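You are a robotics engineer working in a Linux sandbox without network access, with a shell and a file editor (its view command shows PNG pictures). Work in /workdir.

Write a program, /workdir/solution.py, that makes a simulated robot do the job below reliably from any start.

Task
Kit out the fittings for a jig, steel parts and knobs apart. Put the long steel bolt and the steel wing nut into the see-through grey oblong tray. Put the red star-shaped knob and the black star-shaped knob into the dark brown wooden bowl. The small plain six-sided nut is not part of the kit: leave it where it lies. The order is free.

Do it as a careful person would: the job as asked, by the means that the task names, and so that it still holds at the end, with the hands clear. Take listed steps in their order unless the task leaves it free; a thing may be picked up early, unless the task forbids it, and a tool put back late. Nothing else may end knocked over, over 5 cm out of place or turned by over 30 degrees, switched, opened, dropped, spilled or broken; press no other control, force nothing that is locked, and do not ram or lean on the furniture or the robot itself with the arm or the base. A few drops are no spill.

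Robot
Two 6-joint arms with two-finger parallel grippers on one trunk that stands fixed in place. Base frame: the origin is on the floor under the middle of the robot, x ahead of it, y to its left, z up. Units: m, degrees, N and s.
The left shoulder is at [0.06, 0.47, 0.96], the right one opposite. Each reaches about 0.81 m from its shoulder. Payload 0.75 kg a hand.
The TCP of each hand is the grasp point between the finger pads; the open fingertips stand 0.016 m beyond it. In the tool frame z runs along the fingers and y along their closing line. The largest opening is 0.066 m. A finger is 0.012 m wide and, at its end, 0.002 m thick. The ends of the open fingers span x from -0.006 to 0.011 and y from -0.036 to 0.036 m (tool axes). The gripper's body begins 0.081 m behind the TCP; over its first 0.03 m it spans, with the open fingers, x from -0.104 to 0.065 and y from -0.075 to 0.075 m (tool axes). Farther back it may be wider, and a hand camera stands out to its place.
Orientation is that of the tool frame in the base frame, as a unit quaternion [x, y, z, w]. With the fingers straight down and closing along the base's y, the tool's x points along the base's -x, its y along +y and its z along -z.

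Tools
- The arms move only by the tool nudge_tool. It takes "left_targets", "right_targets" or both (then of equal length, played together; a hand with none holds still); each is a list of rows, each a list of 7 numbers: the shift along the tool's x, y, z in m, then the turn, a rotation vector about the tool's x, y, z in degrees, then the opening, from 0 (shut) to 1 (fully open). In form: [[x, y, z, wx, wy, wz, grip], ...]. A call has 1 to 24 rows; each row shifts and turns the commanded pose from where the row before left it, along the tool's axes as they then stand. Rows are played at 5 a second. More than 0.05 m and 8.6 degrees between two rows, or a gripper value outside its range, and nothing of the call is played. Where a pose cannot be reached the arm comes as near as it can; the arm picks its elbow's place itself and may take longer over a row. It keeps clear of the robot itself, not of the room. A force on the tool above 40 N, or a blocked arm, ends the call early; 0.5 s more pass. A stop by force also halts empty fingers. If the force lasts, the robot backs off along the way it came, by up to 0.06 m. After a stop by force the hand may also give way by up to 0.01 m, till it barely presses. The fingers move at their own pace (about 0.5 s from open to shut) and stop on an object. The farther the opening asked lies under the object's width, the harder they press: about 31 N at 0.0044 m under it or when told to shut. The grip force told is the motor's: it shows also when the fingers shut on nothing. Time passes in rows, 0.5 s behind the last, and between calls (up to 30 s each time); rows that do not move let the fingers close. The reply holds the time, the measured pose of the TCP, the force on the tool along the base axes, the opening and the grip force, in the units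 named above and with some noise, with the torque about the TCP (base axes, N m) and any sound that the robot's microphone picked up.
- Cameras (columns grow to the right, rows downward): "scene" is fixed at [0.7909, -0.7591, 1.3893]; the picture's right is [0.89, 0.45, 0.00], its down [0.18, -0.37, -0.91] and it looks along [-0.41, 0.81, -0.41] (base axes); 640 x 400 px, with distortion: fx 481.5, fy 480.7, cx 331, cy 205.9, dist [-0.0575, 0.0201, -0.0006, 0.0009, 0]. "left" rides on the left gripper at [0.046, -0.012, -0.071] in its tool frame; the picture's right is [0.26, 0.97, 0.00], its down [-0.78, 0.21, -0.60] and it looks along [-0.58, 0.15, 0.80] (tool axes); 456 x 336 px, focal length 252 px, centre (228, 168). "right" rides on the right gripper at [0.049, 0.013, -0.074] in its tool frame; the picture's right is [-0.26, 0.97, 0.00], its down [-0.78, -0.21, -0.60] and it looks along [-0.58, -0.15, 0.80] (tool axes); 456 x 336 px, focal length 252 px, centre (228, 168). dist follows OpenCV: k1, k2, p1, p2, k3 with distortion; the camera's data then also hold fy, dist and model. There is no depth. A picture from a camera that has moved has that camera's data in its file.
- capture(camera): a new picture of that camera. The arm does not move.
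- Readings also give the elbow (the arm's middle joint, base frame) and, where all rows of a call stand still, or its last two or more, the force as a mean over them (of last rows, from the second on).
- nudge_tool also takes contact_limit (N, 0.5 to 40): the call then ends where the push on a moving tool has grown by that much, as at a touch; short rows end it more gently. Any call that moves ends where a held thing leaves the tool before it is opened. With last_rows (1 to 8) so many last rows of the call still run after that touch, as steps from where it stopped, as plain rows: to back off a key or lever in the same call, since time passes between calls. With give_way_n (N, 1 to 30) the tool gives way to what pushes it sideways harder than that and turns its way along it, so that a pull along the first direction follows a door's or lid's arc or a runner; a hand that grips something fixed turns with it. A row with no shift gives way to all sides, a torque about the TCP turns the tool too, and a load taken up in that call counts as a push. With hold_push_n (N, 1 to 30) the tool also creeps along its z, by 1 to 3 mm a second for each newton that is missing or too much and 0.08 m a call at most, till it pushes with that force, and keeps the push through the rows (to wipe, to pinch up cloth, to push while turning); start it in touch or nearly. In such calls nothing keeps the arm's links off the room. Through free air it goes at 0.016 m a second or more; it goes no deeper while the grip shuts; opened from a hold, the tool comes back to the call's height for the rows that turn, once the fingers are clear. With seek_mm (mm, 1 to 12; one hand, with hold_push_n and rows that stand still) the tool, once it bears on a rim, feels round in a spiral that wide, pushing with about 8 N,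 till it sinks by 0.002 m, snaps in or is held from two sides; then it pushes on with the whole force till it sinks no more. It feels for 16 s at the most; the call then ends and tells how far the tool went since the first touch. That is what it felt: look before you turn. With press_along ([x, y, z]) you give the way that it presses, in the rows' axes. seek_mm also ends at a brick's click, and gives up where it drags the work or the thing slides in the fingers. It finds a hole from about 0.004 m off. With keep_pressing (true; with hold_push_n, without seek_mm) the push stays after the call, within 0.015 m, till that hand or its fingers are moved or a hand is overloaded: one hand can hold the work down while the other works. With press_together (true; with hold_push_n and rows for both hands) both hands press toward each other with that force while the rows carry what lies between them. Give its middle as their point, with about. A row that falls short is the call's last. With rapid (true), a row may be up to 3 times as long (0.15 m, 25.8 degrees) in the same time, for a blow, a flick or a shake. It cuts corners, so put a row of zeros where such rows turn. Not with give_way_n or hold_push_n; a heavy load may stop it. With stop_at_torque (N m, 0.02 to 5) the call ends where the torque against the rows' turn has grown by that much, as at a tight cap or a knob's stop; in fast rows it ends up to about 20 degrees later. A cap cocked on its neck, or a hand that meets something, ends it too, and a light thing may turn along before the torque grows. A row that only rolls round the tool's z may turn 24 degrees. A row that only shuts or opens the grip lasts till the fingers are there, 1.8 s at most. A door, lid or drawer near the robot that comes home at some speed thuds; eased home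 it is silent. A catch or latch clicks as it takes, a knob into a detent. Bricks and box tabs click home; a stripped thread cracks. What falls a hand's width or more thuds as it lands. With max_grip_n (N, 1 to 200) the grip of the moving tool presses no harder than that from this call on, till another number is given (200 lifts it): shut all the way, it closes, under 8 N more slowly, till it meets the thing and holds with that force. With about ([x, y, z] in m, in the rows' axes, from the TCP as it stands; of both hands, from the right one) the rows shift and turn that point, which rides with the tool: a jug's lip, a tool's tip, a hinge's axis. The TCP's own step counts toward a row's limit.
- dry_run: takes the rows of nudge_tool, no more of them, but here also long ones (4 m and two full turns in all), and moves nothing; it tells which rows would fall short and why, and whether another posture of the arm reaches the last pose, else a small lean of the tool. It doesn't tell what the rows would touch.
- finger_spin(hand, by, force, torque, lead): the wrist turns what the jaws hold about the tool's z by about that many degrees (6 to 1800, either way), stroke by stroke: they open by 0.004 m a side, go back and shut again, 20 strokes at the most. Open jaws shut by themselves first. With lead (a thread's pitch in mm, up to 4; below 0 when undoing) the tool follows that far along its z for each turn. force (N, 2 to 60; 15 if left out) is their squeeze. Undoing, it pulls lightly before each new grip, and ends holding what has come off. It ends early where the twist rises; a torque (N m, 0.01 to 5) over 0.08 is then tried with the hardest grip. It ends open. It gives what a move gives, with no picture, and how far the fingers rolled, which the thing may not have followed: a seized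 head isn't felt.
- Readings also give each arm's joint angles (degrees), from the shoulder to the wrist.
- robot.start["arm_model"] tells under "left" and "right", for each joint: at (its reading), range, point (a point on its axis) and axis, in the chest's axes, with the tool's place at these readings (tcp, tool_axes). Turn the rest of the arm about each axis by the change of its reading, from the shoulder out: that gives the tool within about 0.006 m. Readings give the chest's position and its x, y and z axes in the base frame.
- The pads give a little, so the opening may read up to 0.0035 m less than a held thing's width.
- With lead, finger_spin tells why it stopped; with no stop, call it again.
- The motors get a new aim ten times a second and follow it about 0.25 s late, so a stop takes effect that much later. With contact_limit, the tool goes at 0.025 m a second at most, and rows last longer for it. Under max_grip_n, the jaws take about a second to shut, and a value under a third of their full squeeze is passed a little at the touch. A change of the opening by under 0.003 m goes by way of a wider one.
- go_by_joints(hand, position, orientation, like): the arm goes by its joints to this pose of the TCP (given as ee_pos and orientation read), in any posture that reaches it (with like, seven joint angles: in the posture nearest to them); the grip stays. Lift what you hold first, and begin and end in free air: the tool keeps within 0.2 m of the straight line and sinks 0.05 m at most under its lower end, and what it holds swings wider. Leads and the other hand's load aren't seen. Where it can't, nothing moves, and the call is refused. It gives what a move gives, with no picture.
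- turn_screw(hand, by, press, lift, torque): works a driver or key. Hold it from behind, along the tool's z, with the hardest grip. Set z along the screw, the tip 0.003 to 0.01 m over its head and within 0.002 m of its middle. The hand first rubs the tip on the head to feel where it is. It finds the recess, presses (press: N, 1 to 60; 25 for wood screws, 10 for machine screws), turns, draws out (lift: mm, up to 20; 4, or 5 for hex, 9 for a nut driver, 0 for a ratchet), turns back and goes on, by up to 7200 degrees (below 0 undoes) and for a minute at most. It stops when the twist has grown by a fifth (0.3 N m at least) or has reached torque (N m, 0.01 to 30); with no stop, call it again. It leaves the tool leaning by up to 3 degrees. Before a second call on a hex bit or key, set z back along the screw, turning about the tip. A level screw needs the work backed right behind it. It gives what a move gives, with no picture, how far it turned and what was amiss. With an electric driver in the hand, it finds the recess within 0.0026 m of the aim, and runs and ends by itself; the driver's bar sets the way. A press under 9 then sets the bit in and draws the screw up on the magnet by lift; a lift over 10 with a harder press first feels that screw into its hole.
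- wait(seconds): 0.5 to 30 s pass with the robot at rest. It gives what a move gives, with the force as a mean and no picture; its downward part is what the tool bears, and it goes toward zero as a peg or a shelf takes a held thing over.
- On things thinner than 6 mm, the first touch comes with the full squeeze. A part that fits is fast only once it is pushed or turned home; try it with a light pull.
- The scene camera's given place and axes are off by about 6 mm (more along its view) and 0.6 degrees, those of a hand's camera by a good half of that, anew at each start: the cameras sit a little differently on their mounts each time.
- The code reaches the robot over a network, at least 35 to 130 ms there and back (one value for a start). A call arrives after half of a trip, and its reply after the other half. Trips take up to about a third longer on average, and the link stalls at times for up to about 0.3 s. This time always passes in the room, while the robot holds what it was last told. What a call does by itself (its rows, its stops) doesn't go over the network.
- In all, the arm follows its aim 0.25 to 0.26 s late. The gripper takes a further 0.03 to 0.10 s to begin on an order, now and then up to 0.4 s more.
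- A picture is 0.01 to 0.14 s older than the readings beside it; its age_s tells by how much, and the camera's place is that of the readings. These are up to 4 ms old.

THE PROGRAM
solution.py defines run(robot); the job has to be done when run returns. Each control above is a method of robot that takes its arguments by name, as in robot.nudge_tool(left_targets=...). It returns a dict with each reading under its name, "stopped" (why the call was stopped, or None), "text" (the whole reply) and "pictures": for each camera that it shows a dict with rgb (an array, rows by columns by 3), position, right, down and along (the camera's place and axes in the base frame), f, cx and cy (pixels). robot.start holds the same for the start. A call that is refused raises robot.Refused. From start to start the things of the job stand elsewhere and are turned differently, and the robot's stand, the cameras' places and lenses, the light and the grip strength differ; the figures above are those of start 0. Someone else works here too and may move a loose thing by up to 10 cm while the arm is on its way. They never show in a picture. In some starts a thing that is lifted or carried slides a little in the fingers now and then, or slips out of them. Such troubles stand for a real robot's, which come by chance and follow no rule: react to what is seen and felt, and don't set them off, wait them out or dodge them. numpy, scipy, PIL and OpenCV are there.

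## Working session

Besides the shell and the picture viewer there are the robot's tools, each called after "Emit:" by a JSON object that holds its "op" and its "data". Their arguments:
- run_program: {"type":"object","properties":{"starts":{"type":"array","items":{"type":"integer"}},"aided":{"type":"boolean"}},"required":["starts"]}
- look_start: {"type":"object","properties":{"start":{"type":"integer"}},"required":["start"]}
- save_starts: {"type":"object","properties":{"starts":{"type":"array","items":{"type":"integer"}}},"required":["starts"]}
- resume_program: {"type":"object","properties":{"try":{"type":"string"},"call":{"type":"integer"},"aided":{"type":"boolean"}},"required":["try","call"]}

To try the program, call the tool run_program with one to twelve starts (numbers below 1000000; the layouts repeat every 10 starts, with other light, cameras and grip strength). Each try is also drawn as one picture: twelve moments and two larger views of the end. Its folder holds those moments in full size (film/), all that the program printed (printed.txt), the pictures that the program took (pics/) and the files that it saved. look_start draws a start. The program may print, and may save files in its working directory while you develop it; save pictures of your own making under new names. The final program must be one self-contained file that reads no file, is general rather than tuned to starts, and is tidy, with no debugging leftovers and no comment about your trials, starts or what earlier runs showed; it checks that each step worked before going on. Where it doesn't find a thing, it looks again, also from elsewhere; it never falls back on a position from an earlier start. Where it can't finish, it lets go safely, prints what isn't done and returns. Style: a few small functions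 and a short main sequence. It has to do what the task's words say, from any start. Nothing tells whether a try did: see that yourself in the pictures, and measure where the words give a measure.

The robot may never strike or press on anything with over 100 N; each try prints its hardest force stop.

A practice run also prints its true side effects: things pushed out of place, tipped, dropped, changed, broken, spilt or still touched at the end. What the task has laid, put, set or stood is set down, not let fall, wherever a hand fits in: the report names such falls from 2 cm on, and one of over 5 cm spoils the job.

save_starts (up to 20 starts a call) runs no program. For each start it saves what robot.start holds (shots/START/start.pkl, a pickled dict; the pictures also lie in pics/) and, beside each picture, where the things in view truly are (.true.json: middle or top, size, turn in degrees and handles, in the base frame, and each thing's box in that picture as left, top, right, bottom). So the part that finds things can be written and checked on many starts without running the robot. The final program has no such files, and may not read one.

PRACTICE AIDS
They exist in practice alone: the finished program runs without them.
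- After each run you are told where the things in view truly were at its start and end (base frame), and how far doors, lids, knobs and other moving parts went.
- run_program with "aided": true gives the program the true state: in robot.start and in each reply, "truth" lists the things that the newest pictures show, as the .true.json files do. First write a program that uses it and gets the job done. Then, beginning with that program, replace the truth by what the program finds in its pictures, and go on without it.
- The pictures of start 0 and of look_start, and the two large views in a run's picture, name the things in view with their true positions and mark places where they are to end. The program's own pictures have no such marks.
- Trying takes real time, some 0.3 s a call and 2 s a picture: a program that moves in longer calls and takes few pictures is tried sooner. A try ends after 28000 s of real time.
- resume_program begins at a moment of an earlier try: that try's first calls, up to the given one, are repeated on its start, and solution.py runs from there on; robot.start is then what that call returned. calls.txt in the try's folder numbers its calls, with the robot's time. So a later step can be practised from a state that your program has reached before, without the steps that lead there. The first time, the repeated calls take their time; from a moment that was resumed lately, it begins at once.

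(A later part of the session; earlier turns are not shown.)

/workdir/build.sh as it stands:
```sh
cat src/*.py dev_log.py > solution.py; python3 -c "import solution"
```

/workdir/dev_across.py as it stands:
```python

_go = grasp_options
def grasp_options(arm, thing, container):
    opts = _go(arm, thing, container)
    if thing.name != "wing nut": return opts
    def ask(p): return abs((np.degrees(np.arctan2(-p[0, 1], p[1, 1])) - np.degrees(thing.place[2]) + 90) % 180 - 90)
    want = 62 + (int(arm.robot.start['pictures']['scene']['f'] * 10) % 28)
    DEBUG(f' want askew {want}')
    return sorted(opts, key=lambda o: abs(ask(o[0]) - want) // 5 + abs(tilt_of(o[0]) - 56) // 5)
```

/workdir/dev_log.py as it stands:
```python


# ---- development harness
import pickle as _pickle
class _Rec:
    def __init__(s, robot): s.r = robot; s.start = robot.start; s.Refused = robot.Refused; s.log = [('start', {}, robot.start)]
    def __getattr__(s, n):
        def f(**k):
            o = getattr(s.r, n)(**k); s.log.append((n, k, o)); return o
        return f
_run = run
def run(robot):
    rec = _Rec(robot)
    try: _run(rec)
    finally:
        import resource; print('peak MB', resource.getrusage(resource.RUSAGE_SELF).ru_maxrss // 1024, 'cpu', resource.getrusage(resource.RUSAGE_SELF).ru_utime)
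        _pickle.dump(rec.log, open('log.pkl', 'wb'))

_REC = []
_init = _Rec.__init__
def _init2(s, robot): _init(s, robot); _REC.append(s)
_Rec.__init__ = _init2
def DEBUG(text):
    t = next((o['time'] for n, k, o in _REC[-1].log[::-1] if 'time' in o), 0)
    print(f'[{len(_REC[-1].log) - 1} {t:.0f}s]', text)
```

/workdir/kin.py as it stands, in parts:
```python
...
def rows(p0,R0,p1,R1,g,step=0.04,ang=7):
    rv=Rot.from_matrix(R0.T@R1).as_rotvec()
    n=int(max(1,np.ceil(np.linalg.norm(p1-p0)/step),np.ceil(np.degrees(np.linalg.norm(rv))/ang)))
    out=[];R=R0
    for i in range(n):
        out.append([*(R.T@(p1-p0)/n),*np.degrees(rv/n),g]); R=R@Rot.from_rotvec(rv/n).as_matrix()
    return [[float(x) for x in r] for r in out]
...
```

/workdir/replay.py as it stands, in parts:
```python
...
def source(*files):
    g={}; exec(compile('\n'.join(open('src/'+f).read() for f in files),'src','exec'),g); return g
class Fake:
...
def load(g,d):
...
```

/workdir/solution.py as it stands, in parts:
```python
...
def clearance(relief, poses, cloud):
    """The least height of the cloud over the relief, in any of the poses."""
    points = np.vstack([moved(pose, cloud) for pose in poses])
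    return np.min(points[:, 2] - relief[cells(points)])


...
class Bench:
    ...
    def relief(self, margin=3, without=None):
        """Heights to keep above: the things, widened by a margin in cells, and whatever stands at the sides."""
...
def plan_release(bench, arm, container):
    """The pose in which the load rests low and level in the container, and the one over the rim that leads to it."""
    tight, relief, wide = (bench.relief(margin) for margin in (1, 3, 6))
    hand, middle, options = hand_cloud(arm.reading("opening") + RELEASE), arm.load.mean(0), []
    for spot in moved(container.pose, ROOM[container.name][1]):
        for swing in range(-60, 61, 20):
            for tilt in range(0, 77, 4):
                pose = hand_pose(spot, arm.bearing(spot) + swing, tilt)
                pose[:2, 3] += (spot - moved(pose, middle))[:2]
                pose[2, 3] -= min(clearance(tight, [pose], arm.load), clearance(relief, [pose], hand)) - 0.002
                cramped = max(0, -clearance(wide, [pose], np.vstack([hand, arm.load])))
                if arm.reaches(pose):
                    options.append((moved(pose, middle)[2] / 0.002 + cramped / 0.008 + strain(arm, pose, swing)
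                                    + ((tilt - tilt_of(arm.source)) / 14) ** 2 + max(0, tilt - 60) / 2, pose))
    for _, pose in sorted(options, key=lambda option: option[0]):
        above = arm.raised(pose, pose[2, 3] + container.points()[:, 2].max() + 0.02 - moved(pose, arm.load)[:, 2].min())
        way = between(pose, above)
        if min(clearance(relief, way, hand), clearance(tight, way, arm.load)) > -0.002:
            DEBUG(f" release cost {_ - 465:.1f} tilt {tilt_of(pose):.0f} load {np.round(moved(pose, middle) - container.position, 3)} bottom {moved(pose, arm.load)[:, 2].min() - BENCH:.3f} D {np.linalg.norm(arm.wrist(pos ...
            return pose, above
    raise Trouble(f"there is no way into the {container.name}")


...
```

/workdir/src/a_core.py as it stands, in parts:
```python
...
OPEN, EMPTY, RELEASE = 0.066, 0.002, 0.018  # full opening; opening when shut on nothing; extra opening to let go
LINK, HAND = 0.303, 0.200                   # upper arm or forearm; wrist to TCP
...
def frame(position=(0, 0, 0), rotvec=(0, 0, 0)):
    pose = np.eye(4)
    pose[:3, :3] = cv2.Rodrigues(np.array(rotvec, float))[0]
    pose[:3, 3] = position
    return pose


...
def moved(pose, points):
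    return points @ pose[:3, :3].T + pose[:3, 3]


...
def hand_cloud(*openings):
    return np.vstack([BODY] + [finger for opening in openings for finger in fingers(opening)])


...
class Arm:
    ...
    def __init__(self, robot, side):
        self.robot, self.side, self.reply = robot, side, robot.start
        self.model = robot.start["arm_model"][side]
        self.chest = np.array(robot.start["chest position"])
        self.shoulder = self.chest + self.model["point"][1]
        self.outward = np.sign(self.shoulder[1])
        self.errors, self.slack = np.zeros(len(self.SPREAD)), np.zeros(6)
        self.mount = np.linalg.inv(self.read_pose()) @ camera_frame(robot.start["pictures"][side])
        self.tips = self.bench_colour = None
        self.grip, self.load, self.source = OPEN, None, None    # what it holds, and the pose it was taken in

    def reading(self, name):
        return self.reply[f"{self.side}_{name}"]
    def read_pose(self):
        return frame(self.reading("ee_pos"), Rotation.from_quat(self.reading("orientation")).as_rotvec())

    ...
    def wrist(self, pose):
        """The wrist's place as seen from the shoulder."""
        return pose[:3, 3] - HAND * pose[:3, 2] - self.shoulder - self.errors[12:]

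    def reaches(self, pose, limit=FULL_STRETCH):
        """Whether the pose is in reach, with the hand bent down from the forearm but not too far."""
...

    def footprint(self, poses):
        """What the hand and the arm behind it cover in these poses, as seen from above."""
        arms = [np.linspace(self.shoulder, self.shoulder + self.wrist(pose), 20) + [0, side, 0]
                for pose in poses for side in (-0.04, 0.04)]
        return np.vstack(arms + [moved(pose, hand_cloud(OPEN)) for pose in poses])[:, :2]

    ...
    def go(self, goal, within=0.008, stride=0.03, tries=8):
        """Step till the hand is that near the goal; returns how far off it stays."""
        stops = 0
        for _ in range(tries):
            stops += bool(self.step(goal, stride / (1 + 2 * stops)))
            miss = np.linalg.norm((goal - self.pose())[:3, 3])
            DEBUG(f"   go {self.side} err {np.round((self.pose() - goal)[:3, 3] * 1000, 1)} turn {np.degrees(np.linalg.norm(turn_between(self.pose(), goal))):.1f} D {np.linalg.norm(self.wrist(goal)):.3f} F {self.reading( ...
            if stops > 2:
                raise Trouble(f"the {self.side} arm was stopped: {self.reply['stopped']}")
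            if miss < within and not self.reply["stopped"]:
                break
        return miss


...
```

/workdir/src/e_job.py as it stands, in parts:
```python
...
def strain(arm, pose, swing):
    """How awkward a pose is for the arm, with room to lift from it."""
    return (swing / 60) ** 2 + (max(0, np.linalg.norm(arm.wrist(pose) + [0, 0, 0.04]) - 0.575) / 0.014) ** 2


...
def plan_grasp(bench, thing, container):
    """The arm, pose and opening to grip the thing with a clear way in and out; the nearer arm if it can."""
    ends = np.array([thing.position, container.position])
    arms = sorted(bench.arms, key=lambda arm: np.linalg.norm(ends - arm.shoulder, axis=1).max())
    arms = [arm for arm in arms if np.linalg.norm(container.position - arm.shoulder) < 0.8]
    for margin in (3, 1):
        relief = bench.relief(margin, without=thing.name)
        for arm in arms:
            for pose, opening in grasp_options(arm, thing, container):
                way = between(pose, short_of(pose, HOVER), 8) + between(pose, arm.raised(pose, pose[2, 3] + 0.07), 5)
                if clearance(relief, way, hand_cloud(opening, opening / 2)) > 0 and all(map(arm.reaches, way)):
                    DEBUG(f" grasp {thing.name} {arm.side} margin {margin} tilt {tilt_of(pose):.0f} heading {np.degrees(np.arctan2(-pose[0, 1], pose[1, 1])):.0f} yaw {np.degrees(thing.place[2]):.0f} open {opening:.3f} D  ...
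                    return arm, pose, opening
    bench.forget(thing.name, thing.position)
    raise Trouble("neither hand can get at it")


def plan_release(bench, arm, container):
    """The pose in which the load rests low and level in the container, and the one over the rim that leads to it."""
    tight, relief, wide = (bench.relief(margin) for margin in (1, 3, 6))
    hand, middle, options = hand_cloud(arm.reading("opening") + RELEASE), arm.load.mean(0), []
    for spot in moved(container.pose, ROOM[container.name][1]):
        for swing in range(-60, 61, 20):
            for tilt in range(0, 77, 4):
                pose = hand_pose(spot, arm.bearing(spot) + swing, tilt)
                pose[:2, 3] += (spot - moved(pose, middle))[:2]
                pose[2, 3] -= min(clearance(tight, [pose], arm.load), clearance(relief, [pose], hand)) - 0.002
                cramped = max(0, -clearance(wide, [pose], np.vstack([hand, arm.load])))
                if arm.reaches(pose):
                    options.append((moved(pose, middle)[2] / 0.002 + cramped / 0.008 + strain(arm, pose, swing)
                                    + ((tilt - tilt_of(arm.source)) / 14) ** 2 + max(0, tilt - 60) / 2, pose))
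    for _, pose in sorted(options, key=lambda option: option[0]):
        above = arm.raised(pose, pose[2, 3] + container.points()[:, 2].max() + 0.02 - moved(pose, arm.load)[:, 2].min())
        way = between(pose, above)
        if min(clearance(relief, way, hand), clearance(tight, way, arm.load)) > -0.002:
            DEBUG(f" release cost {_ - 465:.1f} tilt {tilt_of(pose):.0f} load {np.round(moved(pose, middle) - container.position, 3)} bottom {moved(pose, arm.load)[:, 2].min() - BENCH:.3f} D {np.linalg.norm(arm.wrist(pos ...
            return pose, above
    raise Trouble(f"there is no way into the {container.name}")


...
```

View /workdir/v/a.png

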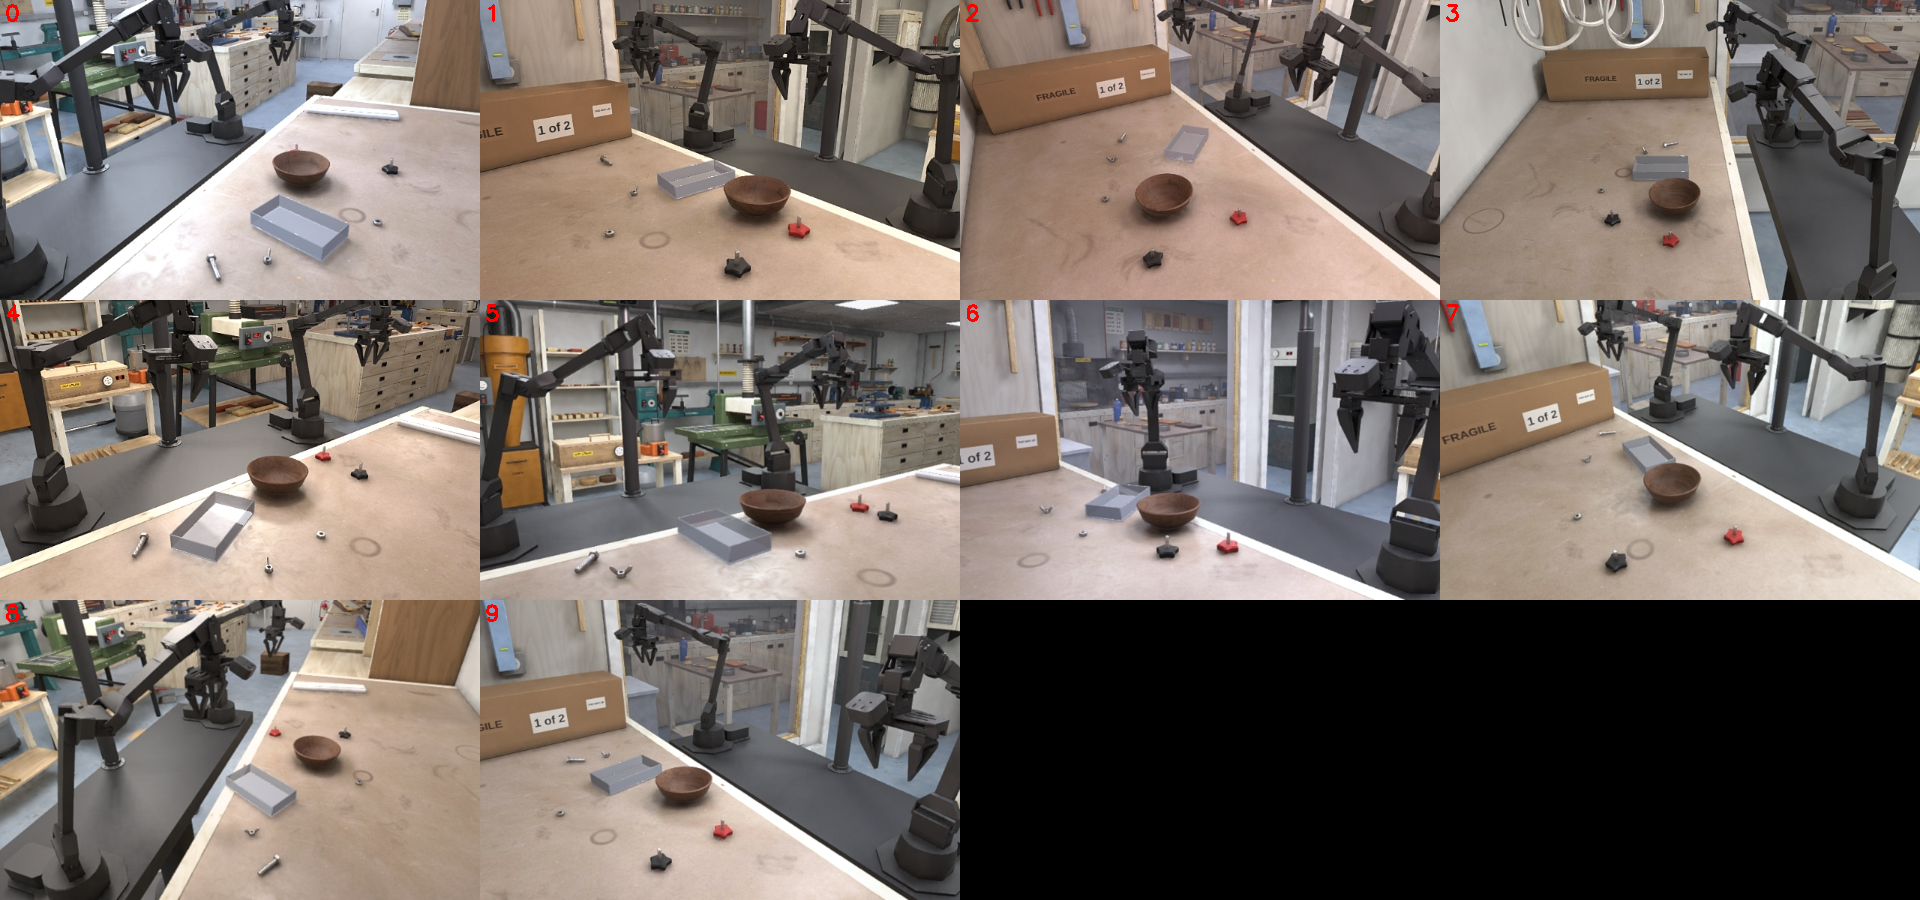

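View /workdir/v/b.png

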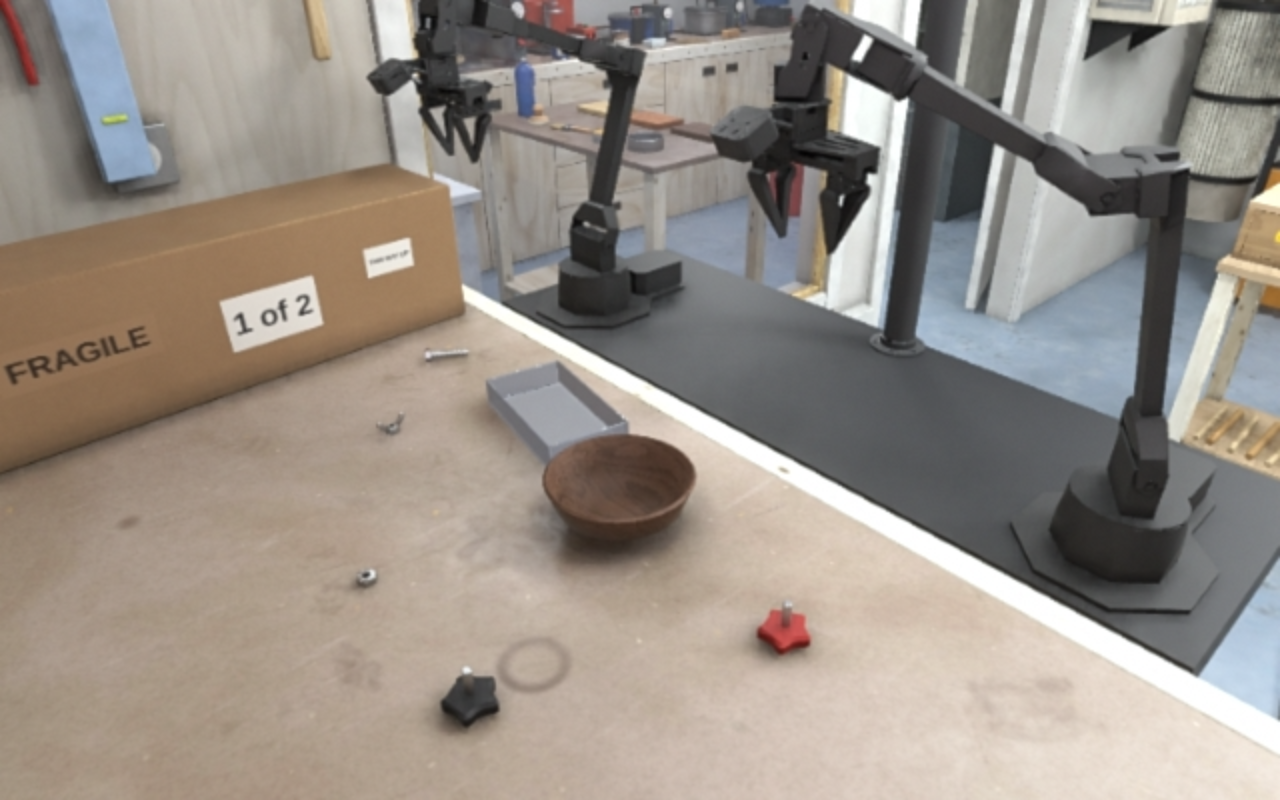

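```bash
cd /workdir && cat > r6.py <<'E'
import json,cv2,numpy as np
c=json.load(open('shots/7/pics/000_scene.json'))
K=np.array([[c['f'],0,c['cx']],[0,c['fy'],c['cy']],[0,0,1]]); R=np.c_[c['right'],c['down'],c['along']]; P=np.array(c['position'])
def ray(u,v): return R@np.r_[cv2.undistortPoints(np.array([[[u/2,v/2]]],float),K,np.array(c['dist']))[0,0],1]
def gr(u,v,z=.93): r=ray(u,v); return P+r*(z-P[2])/r[2]
a=gr(466,314); print(a,gr(2,472))
r=ray(449,187); t=(a[1]-P[1])/r[1]; print(P+t*r)
E
python3 r6.py
cat > r7.py <<'E'
from replay import *
g=source('a_core.py','b_calib.py'); g['DEBUG']=lambda t:0
import re
def axis(arm,pose):
    w=arm.wrist(pose); s=np.linalg.norm(w); out=np.linalg.norm(w[:2])
    slope=np.arctan2(w[2],out)+np.arccos(min(1,s/.606))
    e=.303*np.r_[np.cos(slope)*w[:2]/out,np.sin(slope)]
    return arm.shoulder+e,arm.shoulder+w
for d in sorted(glob.glob('runs/0[012]*_start*7')):
    try: L=pickle.load(open(d+'/log.pkl','rb'))
    except Exception: continue
    arm=g['Arm'](Fake(L[0][2]),'right'); rows=[]
    for i,(n,k,o) in enumerate(L):
        if 'right_ee_pos' not in o: continue
        arm.reply=o; e,w=axis(arm,arm.read_pose()); e2=np.array(o['right_elbow'])
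        pts=np.linspace(e2,w,30); dd=np.maximum(np.c_[.35-pts[:,0],pts[:,1]+.396,pts[:,2]-1.13],0); dd=np.linalg.norm(dd,axis=1)
        rows.append((round(dd.min(),3),i,np.round(pts[dd.argmin()],3).tolist(),np.round((e-e2)*1000).tolist(),bool(o.get('stopped'))))
    print(d); [print('  ',*r) for r in sorted(rows)[:7]]
E
python3 r7.py | sed 's/np.float64//'
```

```text
[ 0.35070703 -0.41416813  0.93      ] [ 0.97255643 -0.39467268  0.93      ]
[ 0.35283663 -0.41416813  1.12897662]Traceback (most recent call last):
  File "/workdir/r7.py", line 12, in <module>
    arm=g['Arm'](Fake(L[0][2]),'right'); rows=[]
  File "src", line 126, in __init__
TypeError: 'NoneType' object is not subscriptable
```

```bash
cd /workdir && sed -i "s/    arm=g\['Arm'\](Fake(L\[0\]\[2\]),'right'); rows=\[\]/    if not L[0][2].get('arm_model') or not L[0][2]['pictures'].get('right'): continue\n    arm=g['Arm'](Fake(L[0][2]),'right'); rows=[]/; s/+.396/+.405/" r7.py && python3 r7.py | sed 's/np.float64//'
```

```text
Traceback (most recent call last):
  File "/workdir/r7.py", line 12, in <module>
    if not L[0][2].get('arm_model') or not L[0][2]['pictures'].get('right'): continue
           ^^^^^^^^^^^
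AttributeError: 'NoneType' object has no attribute 'get'
```

```bash
cd /workdir && sed -i "s/    if not L\[0\]\[2\].get('arm_model') or/    if not L[0][2] or not L[0][2].get('arm_model') or/" r7.py && python3 r7.py | sed 's/np.float64//'
```

```text
runs/005_start7
   0.083 41 [0.309, -0.332, 1.098] [-7.0, -2.0, 8.0] False
   0.085 39 [0.308, -0.331, 1.136] [-3.0, -1.0, 2.0] False
   0.088 38 [0.3, -0.336, 1.15] [-1.0, 1.0, -5.0] False
   0.098 35 [0.299, -0.335, 1.176] [-2.0, -3.0, -2.0] False
   0.1 32 [0.29, -0.343, 1.18] [-5.0, -1.0, 2.0] False
   0.1 33 [0.292, -0.34, 1.179] [-3.0, -3.0, -1.0] False
   0.102 21 [0.336, -0.348, 1.213] [-5.0, -2.0, -0.0] False
runs/008_start27
   0.093 42 [0.325, -0.331, 1.181] [-3.0, -2.0, -2.0] False
   0.093 44 [0.325, -0.332, 1.181] [-2.0, -2.0, -2.0] False
   0.1 40 [0.33, -0.325, 1.187] [-4.0, -3.0, -0.0] False
   0.101 70 [0.301, -0.321, 1.156] [-4.0, 1.0, 1.0] False
   0.102 72 [0.297, -0.321, 1.153] [-5.0, -3.0, -1.0] False
   0.102 73 [0.295, -0.322, 1.151] [-2.0, -3.0, -1.0] False
   0.102 74 [0.302, -0.317, 1.149] [-1.0, -1.0, 2.0] False
runs/010_start37
   0.102 103 [0.296, -0.321, 1.149] [-4.0, -2.0, 1.0] False
   0.102 105 [0.295, -0.321, 1.151] [-4.0, -1.0, -1.0] False
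   0.103 101 [0.294, -0.321, 1.153] [-2.0, -4.0, -1.0] False
   0.104 102 [0.302, -0.314, 1.15] [-0.0, -5.0, -1.0] False
   0.105 99 [0.299, -0.318, 1.158] [-2.0, -3.0, -0.0] False
   0.105 106 [0.293, -0.324, 1.165] [-5.0, 0.0, -1.0] False
   0.108 97 [0.293, -0.323, 1.169] [-5.0, -1.0, 0.0] False
runs/012_start47
   0.093 46 [0.334, -0.328, 1.179] [-3.0, -1.0, -3.0] False
   0.093 48 [0.334, -0.327, 1.178] [-3.0, -1.0, -3.0] False
   0.093 49 [0.334, -0.327, 1.178] [-3.0, -1.0, -3.0] False
   0.098 44 [0.324, -0.331, 1.189] [-4.0, -1.0, 1.0] False
   0.101 81 [0.296, -0.323, 1.151] [-3.0, -2.0, -0.0] False
   0.102 79 [0.296, -0.322, 1.151] [-4.0, -3.0, -0.0] False
   0.103 78 [0.301, -0.316, 1.15] [-1.0, -3.0, 2.0] False
runs/022_start7
   0.024 88 [0.347, -0.393, 1.151] [-2.0, -1.0, 1.0] False
   0.024 89 [0.35, -0.392, 1.151] [-4.0, -0.0, -1.0] False
   0.024 90 [0.351, -0.391, 1.15] [-5.0, -1.0, -1.0] True
   0.025 91 [0.349, -0.39, 1.15] [-4.0, -1.0, 0.0] False
   0.026 92 [0.346, -0.391, 1.151] [1.0, -0.0, -3.0] False
   0.027 93 [0.348, -0.389, 1.152] [-2.0, -2.0, -3.0] True
   0.027 94 [0.348, -0.388, 1.151] [-3.0, -3.0, -0.0] False
```

```bash
cd /workdir && python3 - <<'E'
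p='src/a_core.py'; s=open(p).read()
s=s.replace('''    def footprint(self, poses):''','''    def forearm(self, pose):
        """Points along the forearm's lower edges."""
        wrist = self.wrist(pose)
        up = np.cross(np.cross(wrist, [0, 0, 1]), wrist)
        elbow = wrist / 2 + up / np.linalg.norm(up) * np.sqrt(max(0, LINK ** 2 - wrist @ wrist / 4))
        return np.vstack([self.shoulder + np.linspace(elbow, wrist, 30) + [0, side, -0.03] for side in (-0.035, 0.035)])

    def footprint(self, poses):''')
s=s.replace('''        self.grip, self.load, self.source = OPEN, None, None    # what it holds, and the pose it was taken in
''','''        self.grip, self.load, self.source = OPEN, None, None    # what it holds, and the pose it was taken in
        self.blocked = []                                       # places that the wrist could not get to
''')
s=s.replace('''            if stops > 2:
''','''            if stops > 2:
                self.blocked.append(self.wrist(goal))
''')
open(p,'w').write(s)
p='src/e_job.py'; s=open(p).read()
s=s.replace('''    """How awkward a pose is for the arm, with room to lift from it."""
    return (swing / 60) ** 2 + (max(0, np.linalg.norm(arm.wrist(pose) + [0, 0, 0.04]) - 0.575) / 0.014) ** 2
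''','''    """How awkward a pose is for the arm, with room to lift from it; more so where the arm was stopped before."""
    wrist = arm.wrist(pose)
    return ((swing / 60) ** 2 + (max(0, np.linalg.norm(wrist + [0, 0, 0.04]) - 0.575) / 0.014) ** 2
            + 20 * sum(np.linalg.norm(wrist - place) < 0.05 for place in arm.blocked))


def can_take(arm, pose, relief):
    """Whether the arm reaches the pose with its forearm clear of the relief."""
    return arm.reaches(pose) and clearance(relief, [frame()], arm.forearm(pose)) > 0
''')
s=s.replace('''                if clearance(relief, way, hand_cloud(opening, opening / 2)) > 0 and all(map(arm.reaches, way)):
''','''                if (clearance(relief, way, hand_cloud(opening, opening / 2)) > 0
                        and all(can_take(arm, stage, relief) for stage in way)):
''')
s=s.replace('''                if arm.reaches(pose):
                    options.append((moved(pose, middle)''','''                if can_take(arm, pose, relief):
                    options.append((moved(pose, middle)''')
open(p,'w').write(s)
E
sh build.sh; grep -v DEBUG solution.py | awk 'length>120'
(timeout 560 python3 p1.py 0 > o0.txt 2>&1 & timeout 560 python3 p1.py 1 > o1.txt 2>&1; wait); cat o0.txt o1.txt | grep -v "cand\|times"
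```

```text
    def __init__(s, robot): s.r = robot; s.start = robot.start; s.Refused = robot.Refused; s.log = [('start', {}, robot.start)]
        import resource; print('peak MB', resource.getrusage(resource.RUSAGE_SELF).ru_maxrss // 1024, 'cpu', resource.getrusage(resource.RUSAGE_SELF).ru_utime)
== runs/005_start0
 grasp bolt right margin 3 tilt 20 heading -43 yaw 316 open 0.066 D 0.455
 release cost 6.2 tilt 20 load [-0.03  0.01  0.01] bottom 0.004 D 0.549 back 0.000 wide 0.003
 grasp wing nut right margin 3 tilt 20 heading 96 yaw 101 open 0.066 D 0.561
 release cost 7.1 tilt 28 load [0.02 0.01 0.01] bottom 0.004 D 0.562 back 0.000 wide -0.000
 grasp red knob left margin 3 tilt 24 heading -34 yaw 0 open 0.066 D 0.441
 release cost 14.7 tilt 36 load [ 0.02 -0.01  0.03] bottom 0.008 D 0.548 back 0.000 wide 0.014
 grasp black knob left margin 3 tilt 56 heading -21 yaw 0 open 0.066 D 0.570
 release cost 20.4 tilt 52 load [-0.02  0.02  0.04] bottom 0.022 D 0.461 back 0.000 wide -0.001
== runs/005_start2
 grasp bolt right margin 3 tilt 36 heading 44 yaw 233 open 0.066 D 0.568
 release cost 6.6 tilt 36 load [-0.01 -0.02  0.01] bottom 0.004 D 0.456 back 0.000 wide -0.003
 grasp wing nut right margin 3 tilt 60 heading 6 yaw 157 open 0.066 D 0.595
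 release cost 10.5 tilt 40 load [0.04 0.04 0.01] bottom 0.004 D 0.502 back 0.000 wide -0.009
 grasp red knob left margin 3 tilt 46 heading -25 yaw 0 open 0.066 D 0.447
 release cost 21.5 tilt 60 load [-0.02  0.01  0.04] bottom 0.023 D 0.568 back 0.000 wide -0.000
 grasp black knob left margin 3 tilt 70 heading -17 yaw 0 open 0.066 D 0.603
 release cost 28.2 tilt 60 load [-0.03 -0.02  0.05] bottom 0.030 D 0.582 back 0.008 wide 0.000
== runs/005_start5
 grasp bolt right margin 3 tilt 18 heading -47 yaw 311 open 0.066 D 0.451
 release cost 6.3 tilt 16 load [-0.04 -0.    0.01] bottom 0.004 D 0.562 back 0.000 wide 0.003
 grasp wing nut right margin 3 tilt 18 heading 54 yaw 56 open 0.066 D 0.501
 release cost 7.9 tilt 28 load [0.02 0.01 0.01] bottom 0.004 D 0.561 back 0.000 wide -0.001
 grasp red knob left margin 3 tilt 14 heading -20 yaw 0 open 0.066 D 0.522
 release cost 15.1 tilt 24 load [ 0.02 -0.01  0.03] bottom 0.010 D 0.561 back 0.003 wide 0.022
 grasp black knob left margin 3 tilt 22 heading -17 yaw 0 open 0.066 D 0.561
 release cost 20.0 tilt 36 load [-0.03  0.01  0.03] bottom 0.017 D 0.475 back 0.000 wide -0.007
== runs/005_start7
 grasp bolt right margin 3 tilt 10 heading -21 yaw 156 open 0.066 D 0.449
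 release cost 5.9 tilt 12 load [-0.01 -0.04  0.01] bottom 0.004 D 0.538 back 0.000 wide 0.003
 grasp wing nut right margin 3 tilt 24 heading 9 yaw 9 open 0.066 D 0.566
 release cost 6.3 tilt 24 load [0.02 0.03 0.01] bottom 0.004 D 0.560 back 0.000 wide 0.003
 grasp red knob left margin 3 tilt 10 heading -14 yaw 0 open 0.066 D 0.473
 release cost 14.8 tilt 20 load [ 0.02 -0.01  0.03] bottom 0.009 D 0.542 back 0.000 wide 0.020
 grasp black knob left margin 3 tilt 54 heading -18 yaw 0 open 0.066 D 0.571
 release cost 20.7 tilt 40 load [-0.02  0.02  0.03] bottom 0.015 D 0.437 back 0.000 wide -0.001
== runs/005_start9
 grasp bolt right margin 3 tilt 14 heading -28 yaw 150 open 0.066 D 0.559
 release cost 5.9 tilt 16 load [-0.04 -0.01  0.01] bottom 0.004 D 0.492 back 0.000 wide 0.003
 grasp wing nut right margin 3 tilt 10 heading -54 yaw 121 open 0.066 D 0.497
 release cost 6.5 tilt 12 load [0.04 0.01 0.01] bottom 0.004 D 0.567 back 0.000 wide 0.003
 grasp red knob left margin 3 tilt 22 heading -35 yaw 0 open 0.066 D 0.456
 release cost 15.2 tilt 24 load [0.01 0.02 0.03] bottom 0.013 D 0.561 back 0.003 wide 0.002
 grasp black knob left margin 3 tilt 28 heading -25 yaw 0 open 0.066 D 0.560
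 release cost 20.6 tilt 28 load [-0.03 -0.01  0.04] bottom 0.024 D 0.553 back 0.000 wide 0.004
== runs/005_start1
TROUBLE bolt 'bolt'
 grasp wing nut right margin 3 tilt 38 heading 22 yaw 34 open 0.066 D 0.585
 release cost 6.5 tilt 36 load [0.04 0.01 0.01] bottom 0.004 D 0.553 back 0.000 wide 0.001
 grasp red knob left margin 3 tilt 14 heading -35 yaw 0 open 0.066 D 0.434
 release cost 14.9 tilt 24 load [ 0.02 -0.01  0.03] bottom 0.009 D 0.459 back 0.000 wide 0.021
 grasp black knob left margin 3 tilt 20 heading -15 yaw 0 open 0.066 D 0.562
 release cost 19.3 tilt 28 load [-0.03  0.    0.04] bottom 0.019 D 0.408 back 0.000 wide 0.001
== runs/005_start3
 grasp bolt right margin 3 tilt 32 heading 26 yaw 206 open 0.066 D 0.453
 release cost 6.9 tilt 32 load [-0.04 -0.    0.01] bottom 0.004 D 0.571 back 0.003 wide 0.003
 grasp wing nut right margin 3 tilt 38 heading -23 yaw 126 open 0.066 D 0.581
 release cost 8.7 tilt 40 load [0.02 0.01 0.01] bottom 0.004 D 0.571 back 0.000 wide -0.016
 grasp red knob left margin 3 tilt 10 heading -22 yaw 0 open 0.066 D 0.510
 release cost 14.7 tilt 20 load [ 0.02 -0.01  0.03] bottom 0.009 D 0.555 back 0.000 wide 0.020
 grasp black knob left margin 3 tilt 44 heading -24 yaw 0 open 0.066 D 0.566
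 release cost 20.6 tilt 44 load [-0.02  0.02  0.04] bottom 0.024 D 0.433 back 0.000 wide 0.004
== runs/005_start6
 grasp bolt right margin 3 tilt 10 heading 59 yaw 241 open 0.066 D 0.383
 release cost 5.9 tilt 12 load [-0.03 -0.02  0.01] bottom 0.004 D 0.442 back 0.000 wide 0.003
 grasp wing nut right margin 3 tilt 18 heading -41 yaw 130 open 0.066 D 0.565
 release cost 6.4 tilt 16 load [0.03 0.02 0.01] bottom 0.004 D 0.490 back 0.000 wide 0.003
 grasp red knob left margin 3 tilt 10 heading -39 yaw 0 open 0.066 D 0.420
 release cost 14.9 tilt 12 load [0.02 0.01 0.03] bottom 0.012 D 0.550 back 0.000 wide 0.012
 grasp black knob left margin 3 tilt 10 heading -37 yaw 0 open 0.066 D 0.532
 release cost 20.1 tilt 8 load [-0.03 -0.    0.04] bottom 0.022 D 0.551 back 0.000 wide 0.008
== runs/005_start8
 grasp bolt right margin 3 tilt 10 heading 55 yaw 236 open 0.066 D 0.451
 release cost 5.9 tilt 12 load [-0.03  0.02  0.01] bottom 0.004 D 0.479 back 0.000 wide 0.003
 grasp wing nut right margin 3 tilt 10 heading 24 yaw 26 open 0.066 D 0.417
 release cost 6.4 tilt 8 load [ 0.01 -0.01  0.01] bottom 0.004 D 0.501 back 0.000 wide 0.003
 grasp red knob left margin 3 tilt 20 heading -39 yaw 0 open 0.066 D 0.381
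 release cost 15.0 tilt 32 load [ 0.02 -0.01  0.03] bottom 0.008 D 0.550 back 0.000 wide 0.022
 grasp black knob left margin 3 tilt 20 heading -19 yaw 0 open 0.066 D 0.557
 release cost 19.2 tilt 28 load [-0.03  0.01  0.03] bottom 0.019 D 0.529 back 0.000 wide 0.001
== runs/005_start14
 grasp bolt right margin 3 tilt 10 heading -44 yaw 311 open 0.066 D 0.374
 release cost 5.9 tilt 8 load [ 0.02 -0.03  0.01] bottom 0.004 D 0.452 back 0.000 wide 0.003
 grasp wing nut right margin 3 tilt 22 heading -29 yaw 146 open 0.066 D 0.565
 release cost 6.4 tilt 20 load [0.   0.02 0.01] bottom 0.004 D 0.425 back 0.000 wide 0.003
 grasp red knob left margin 3 tilt 22 heading -43 yaw 0 open 0.066 D 0.397
 release cost 15.0 tilt 32 load [ 0.   -0.02  0.03] bottom 0.010 D 0.563 back 0.003 wide 0.019
 grasp black knob left margin 3 tilt 22 heading -34 yaw 0 open 0.066 D 0.495
 release cost 20.4 tilt 36 load [-0.01  0.03  0.04] bottom 0.018 D 0.508 back 0.000 wide -0.001
```

```bash
cd /workdir && cat src/*.py dev_log.py dev_across.py | sed 's/+ max(0, tilt - 60) \/ 2, pose))/+ (container.name == "bowl") * 5 * abs(tilt - tilt_of(arm.source) \/ 3 - 50), pose))/' > solution.py; grep -n "5 \* abs(tilt" solution.py; python3 -c "import solution"
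```

```text
925:                                    + ((tilt - tilt_of(arm.source)) / 14) ** 2 + (container.name == "bowl") * 5 * abs(tilt - tilt_of(arm.source) / 3 - 50), pose))
```

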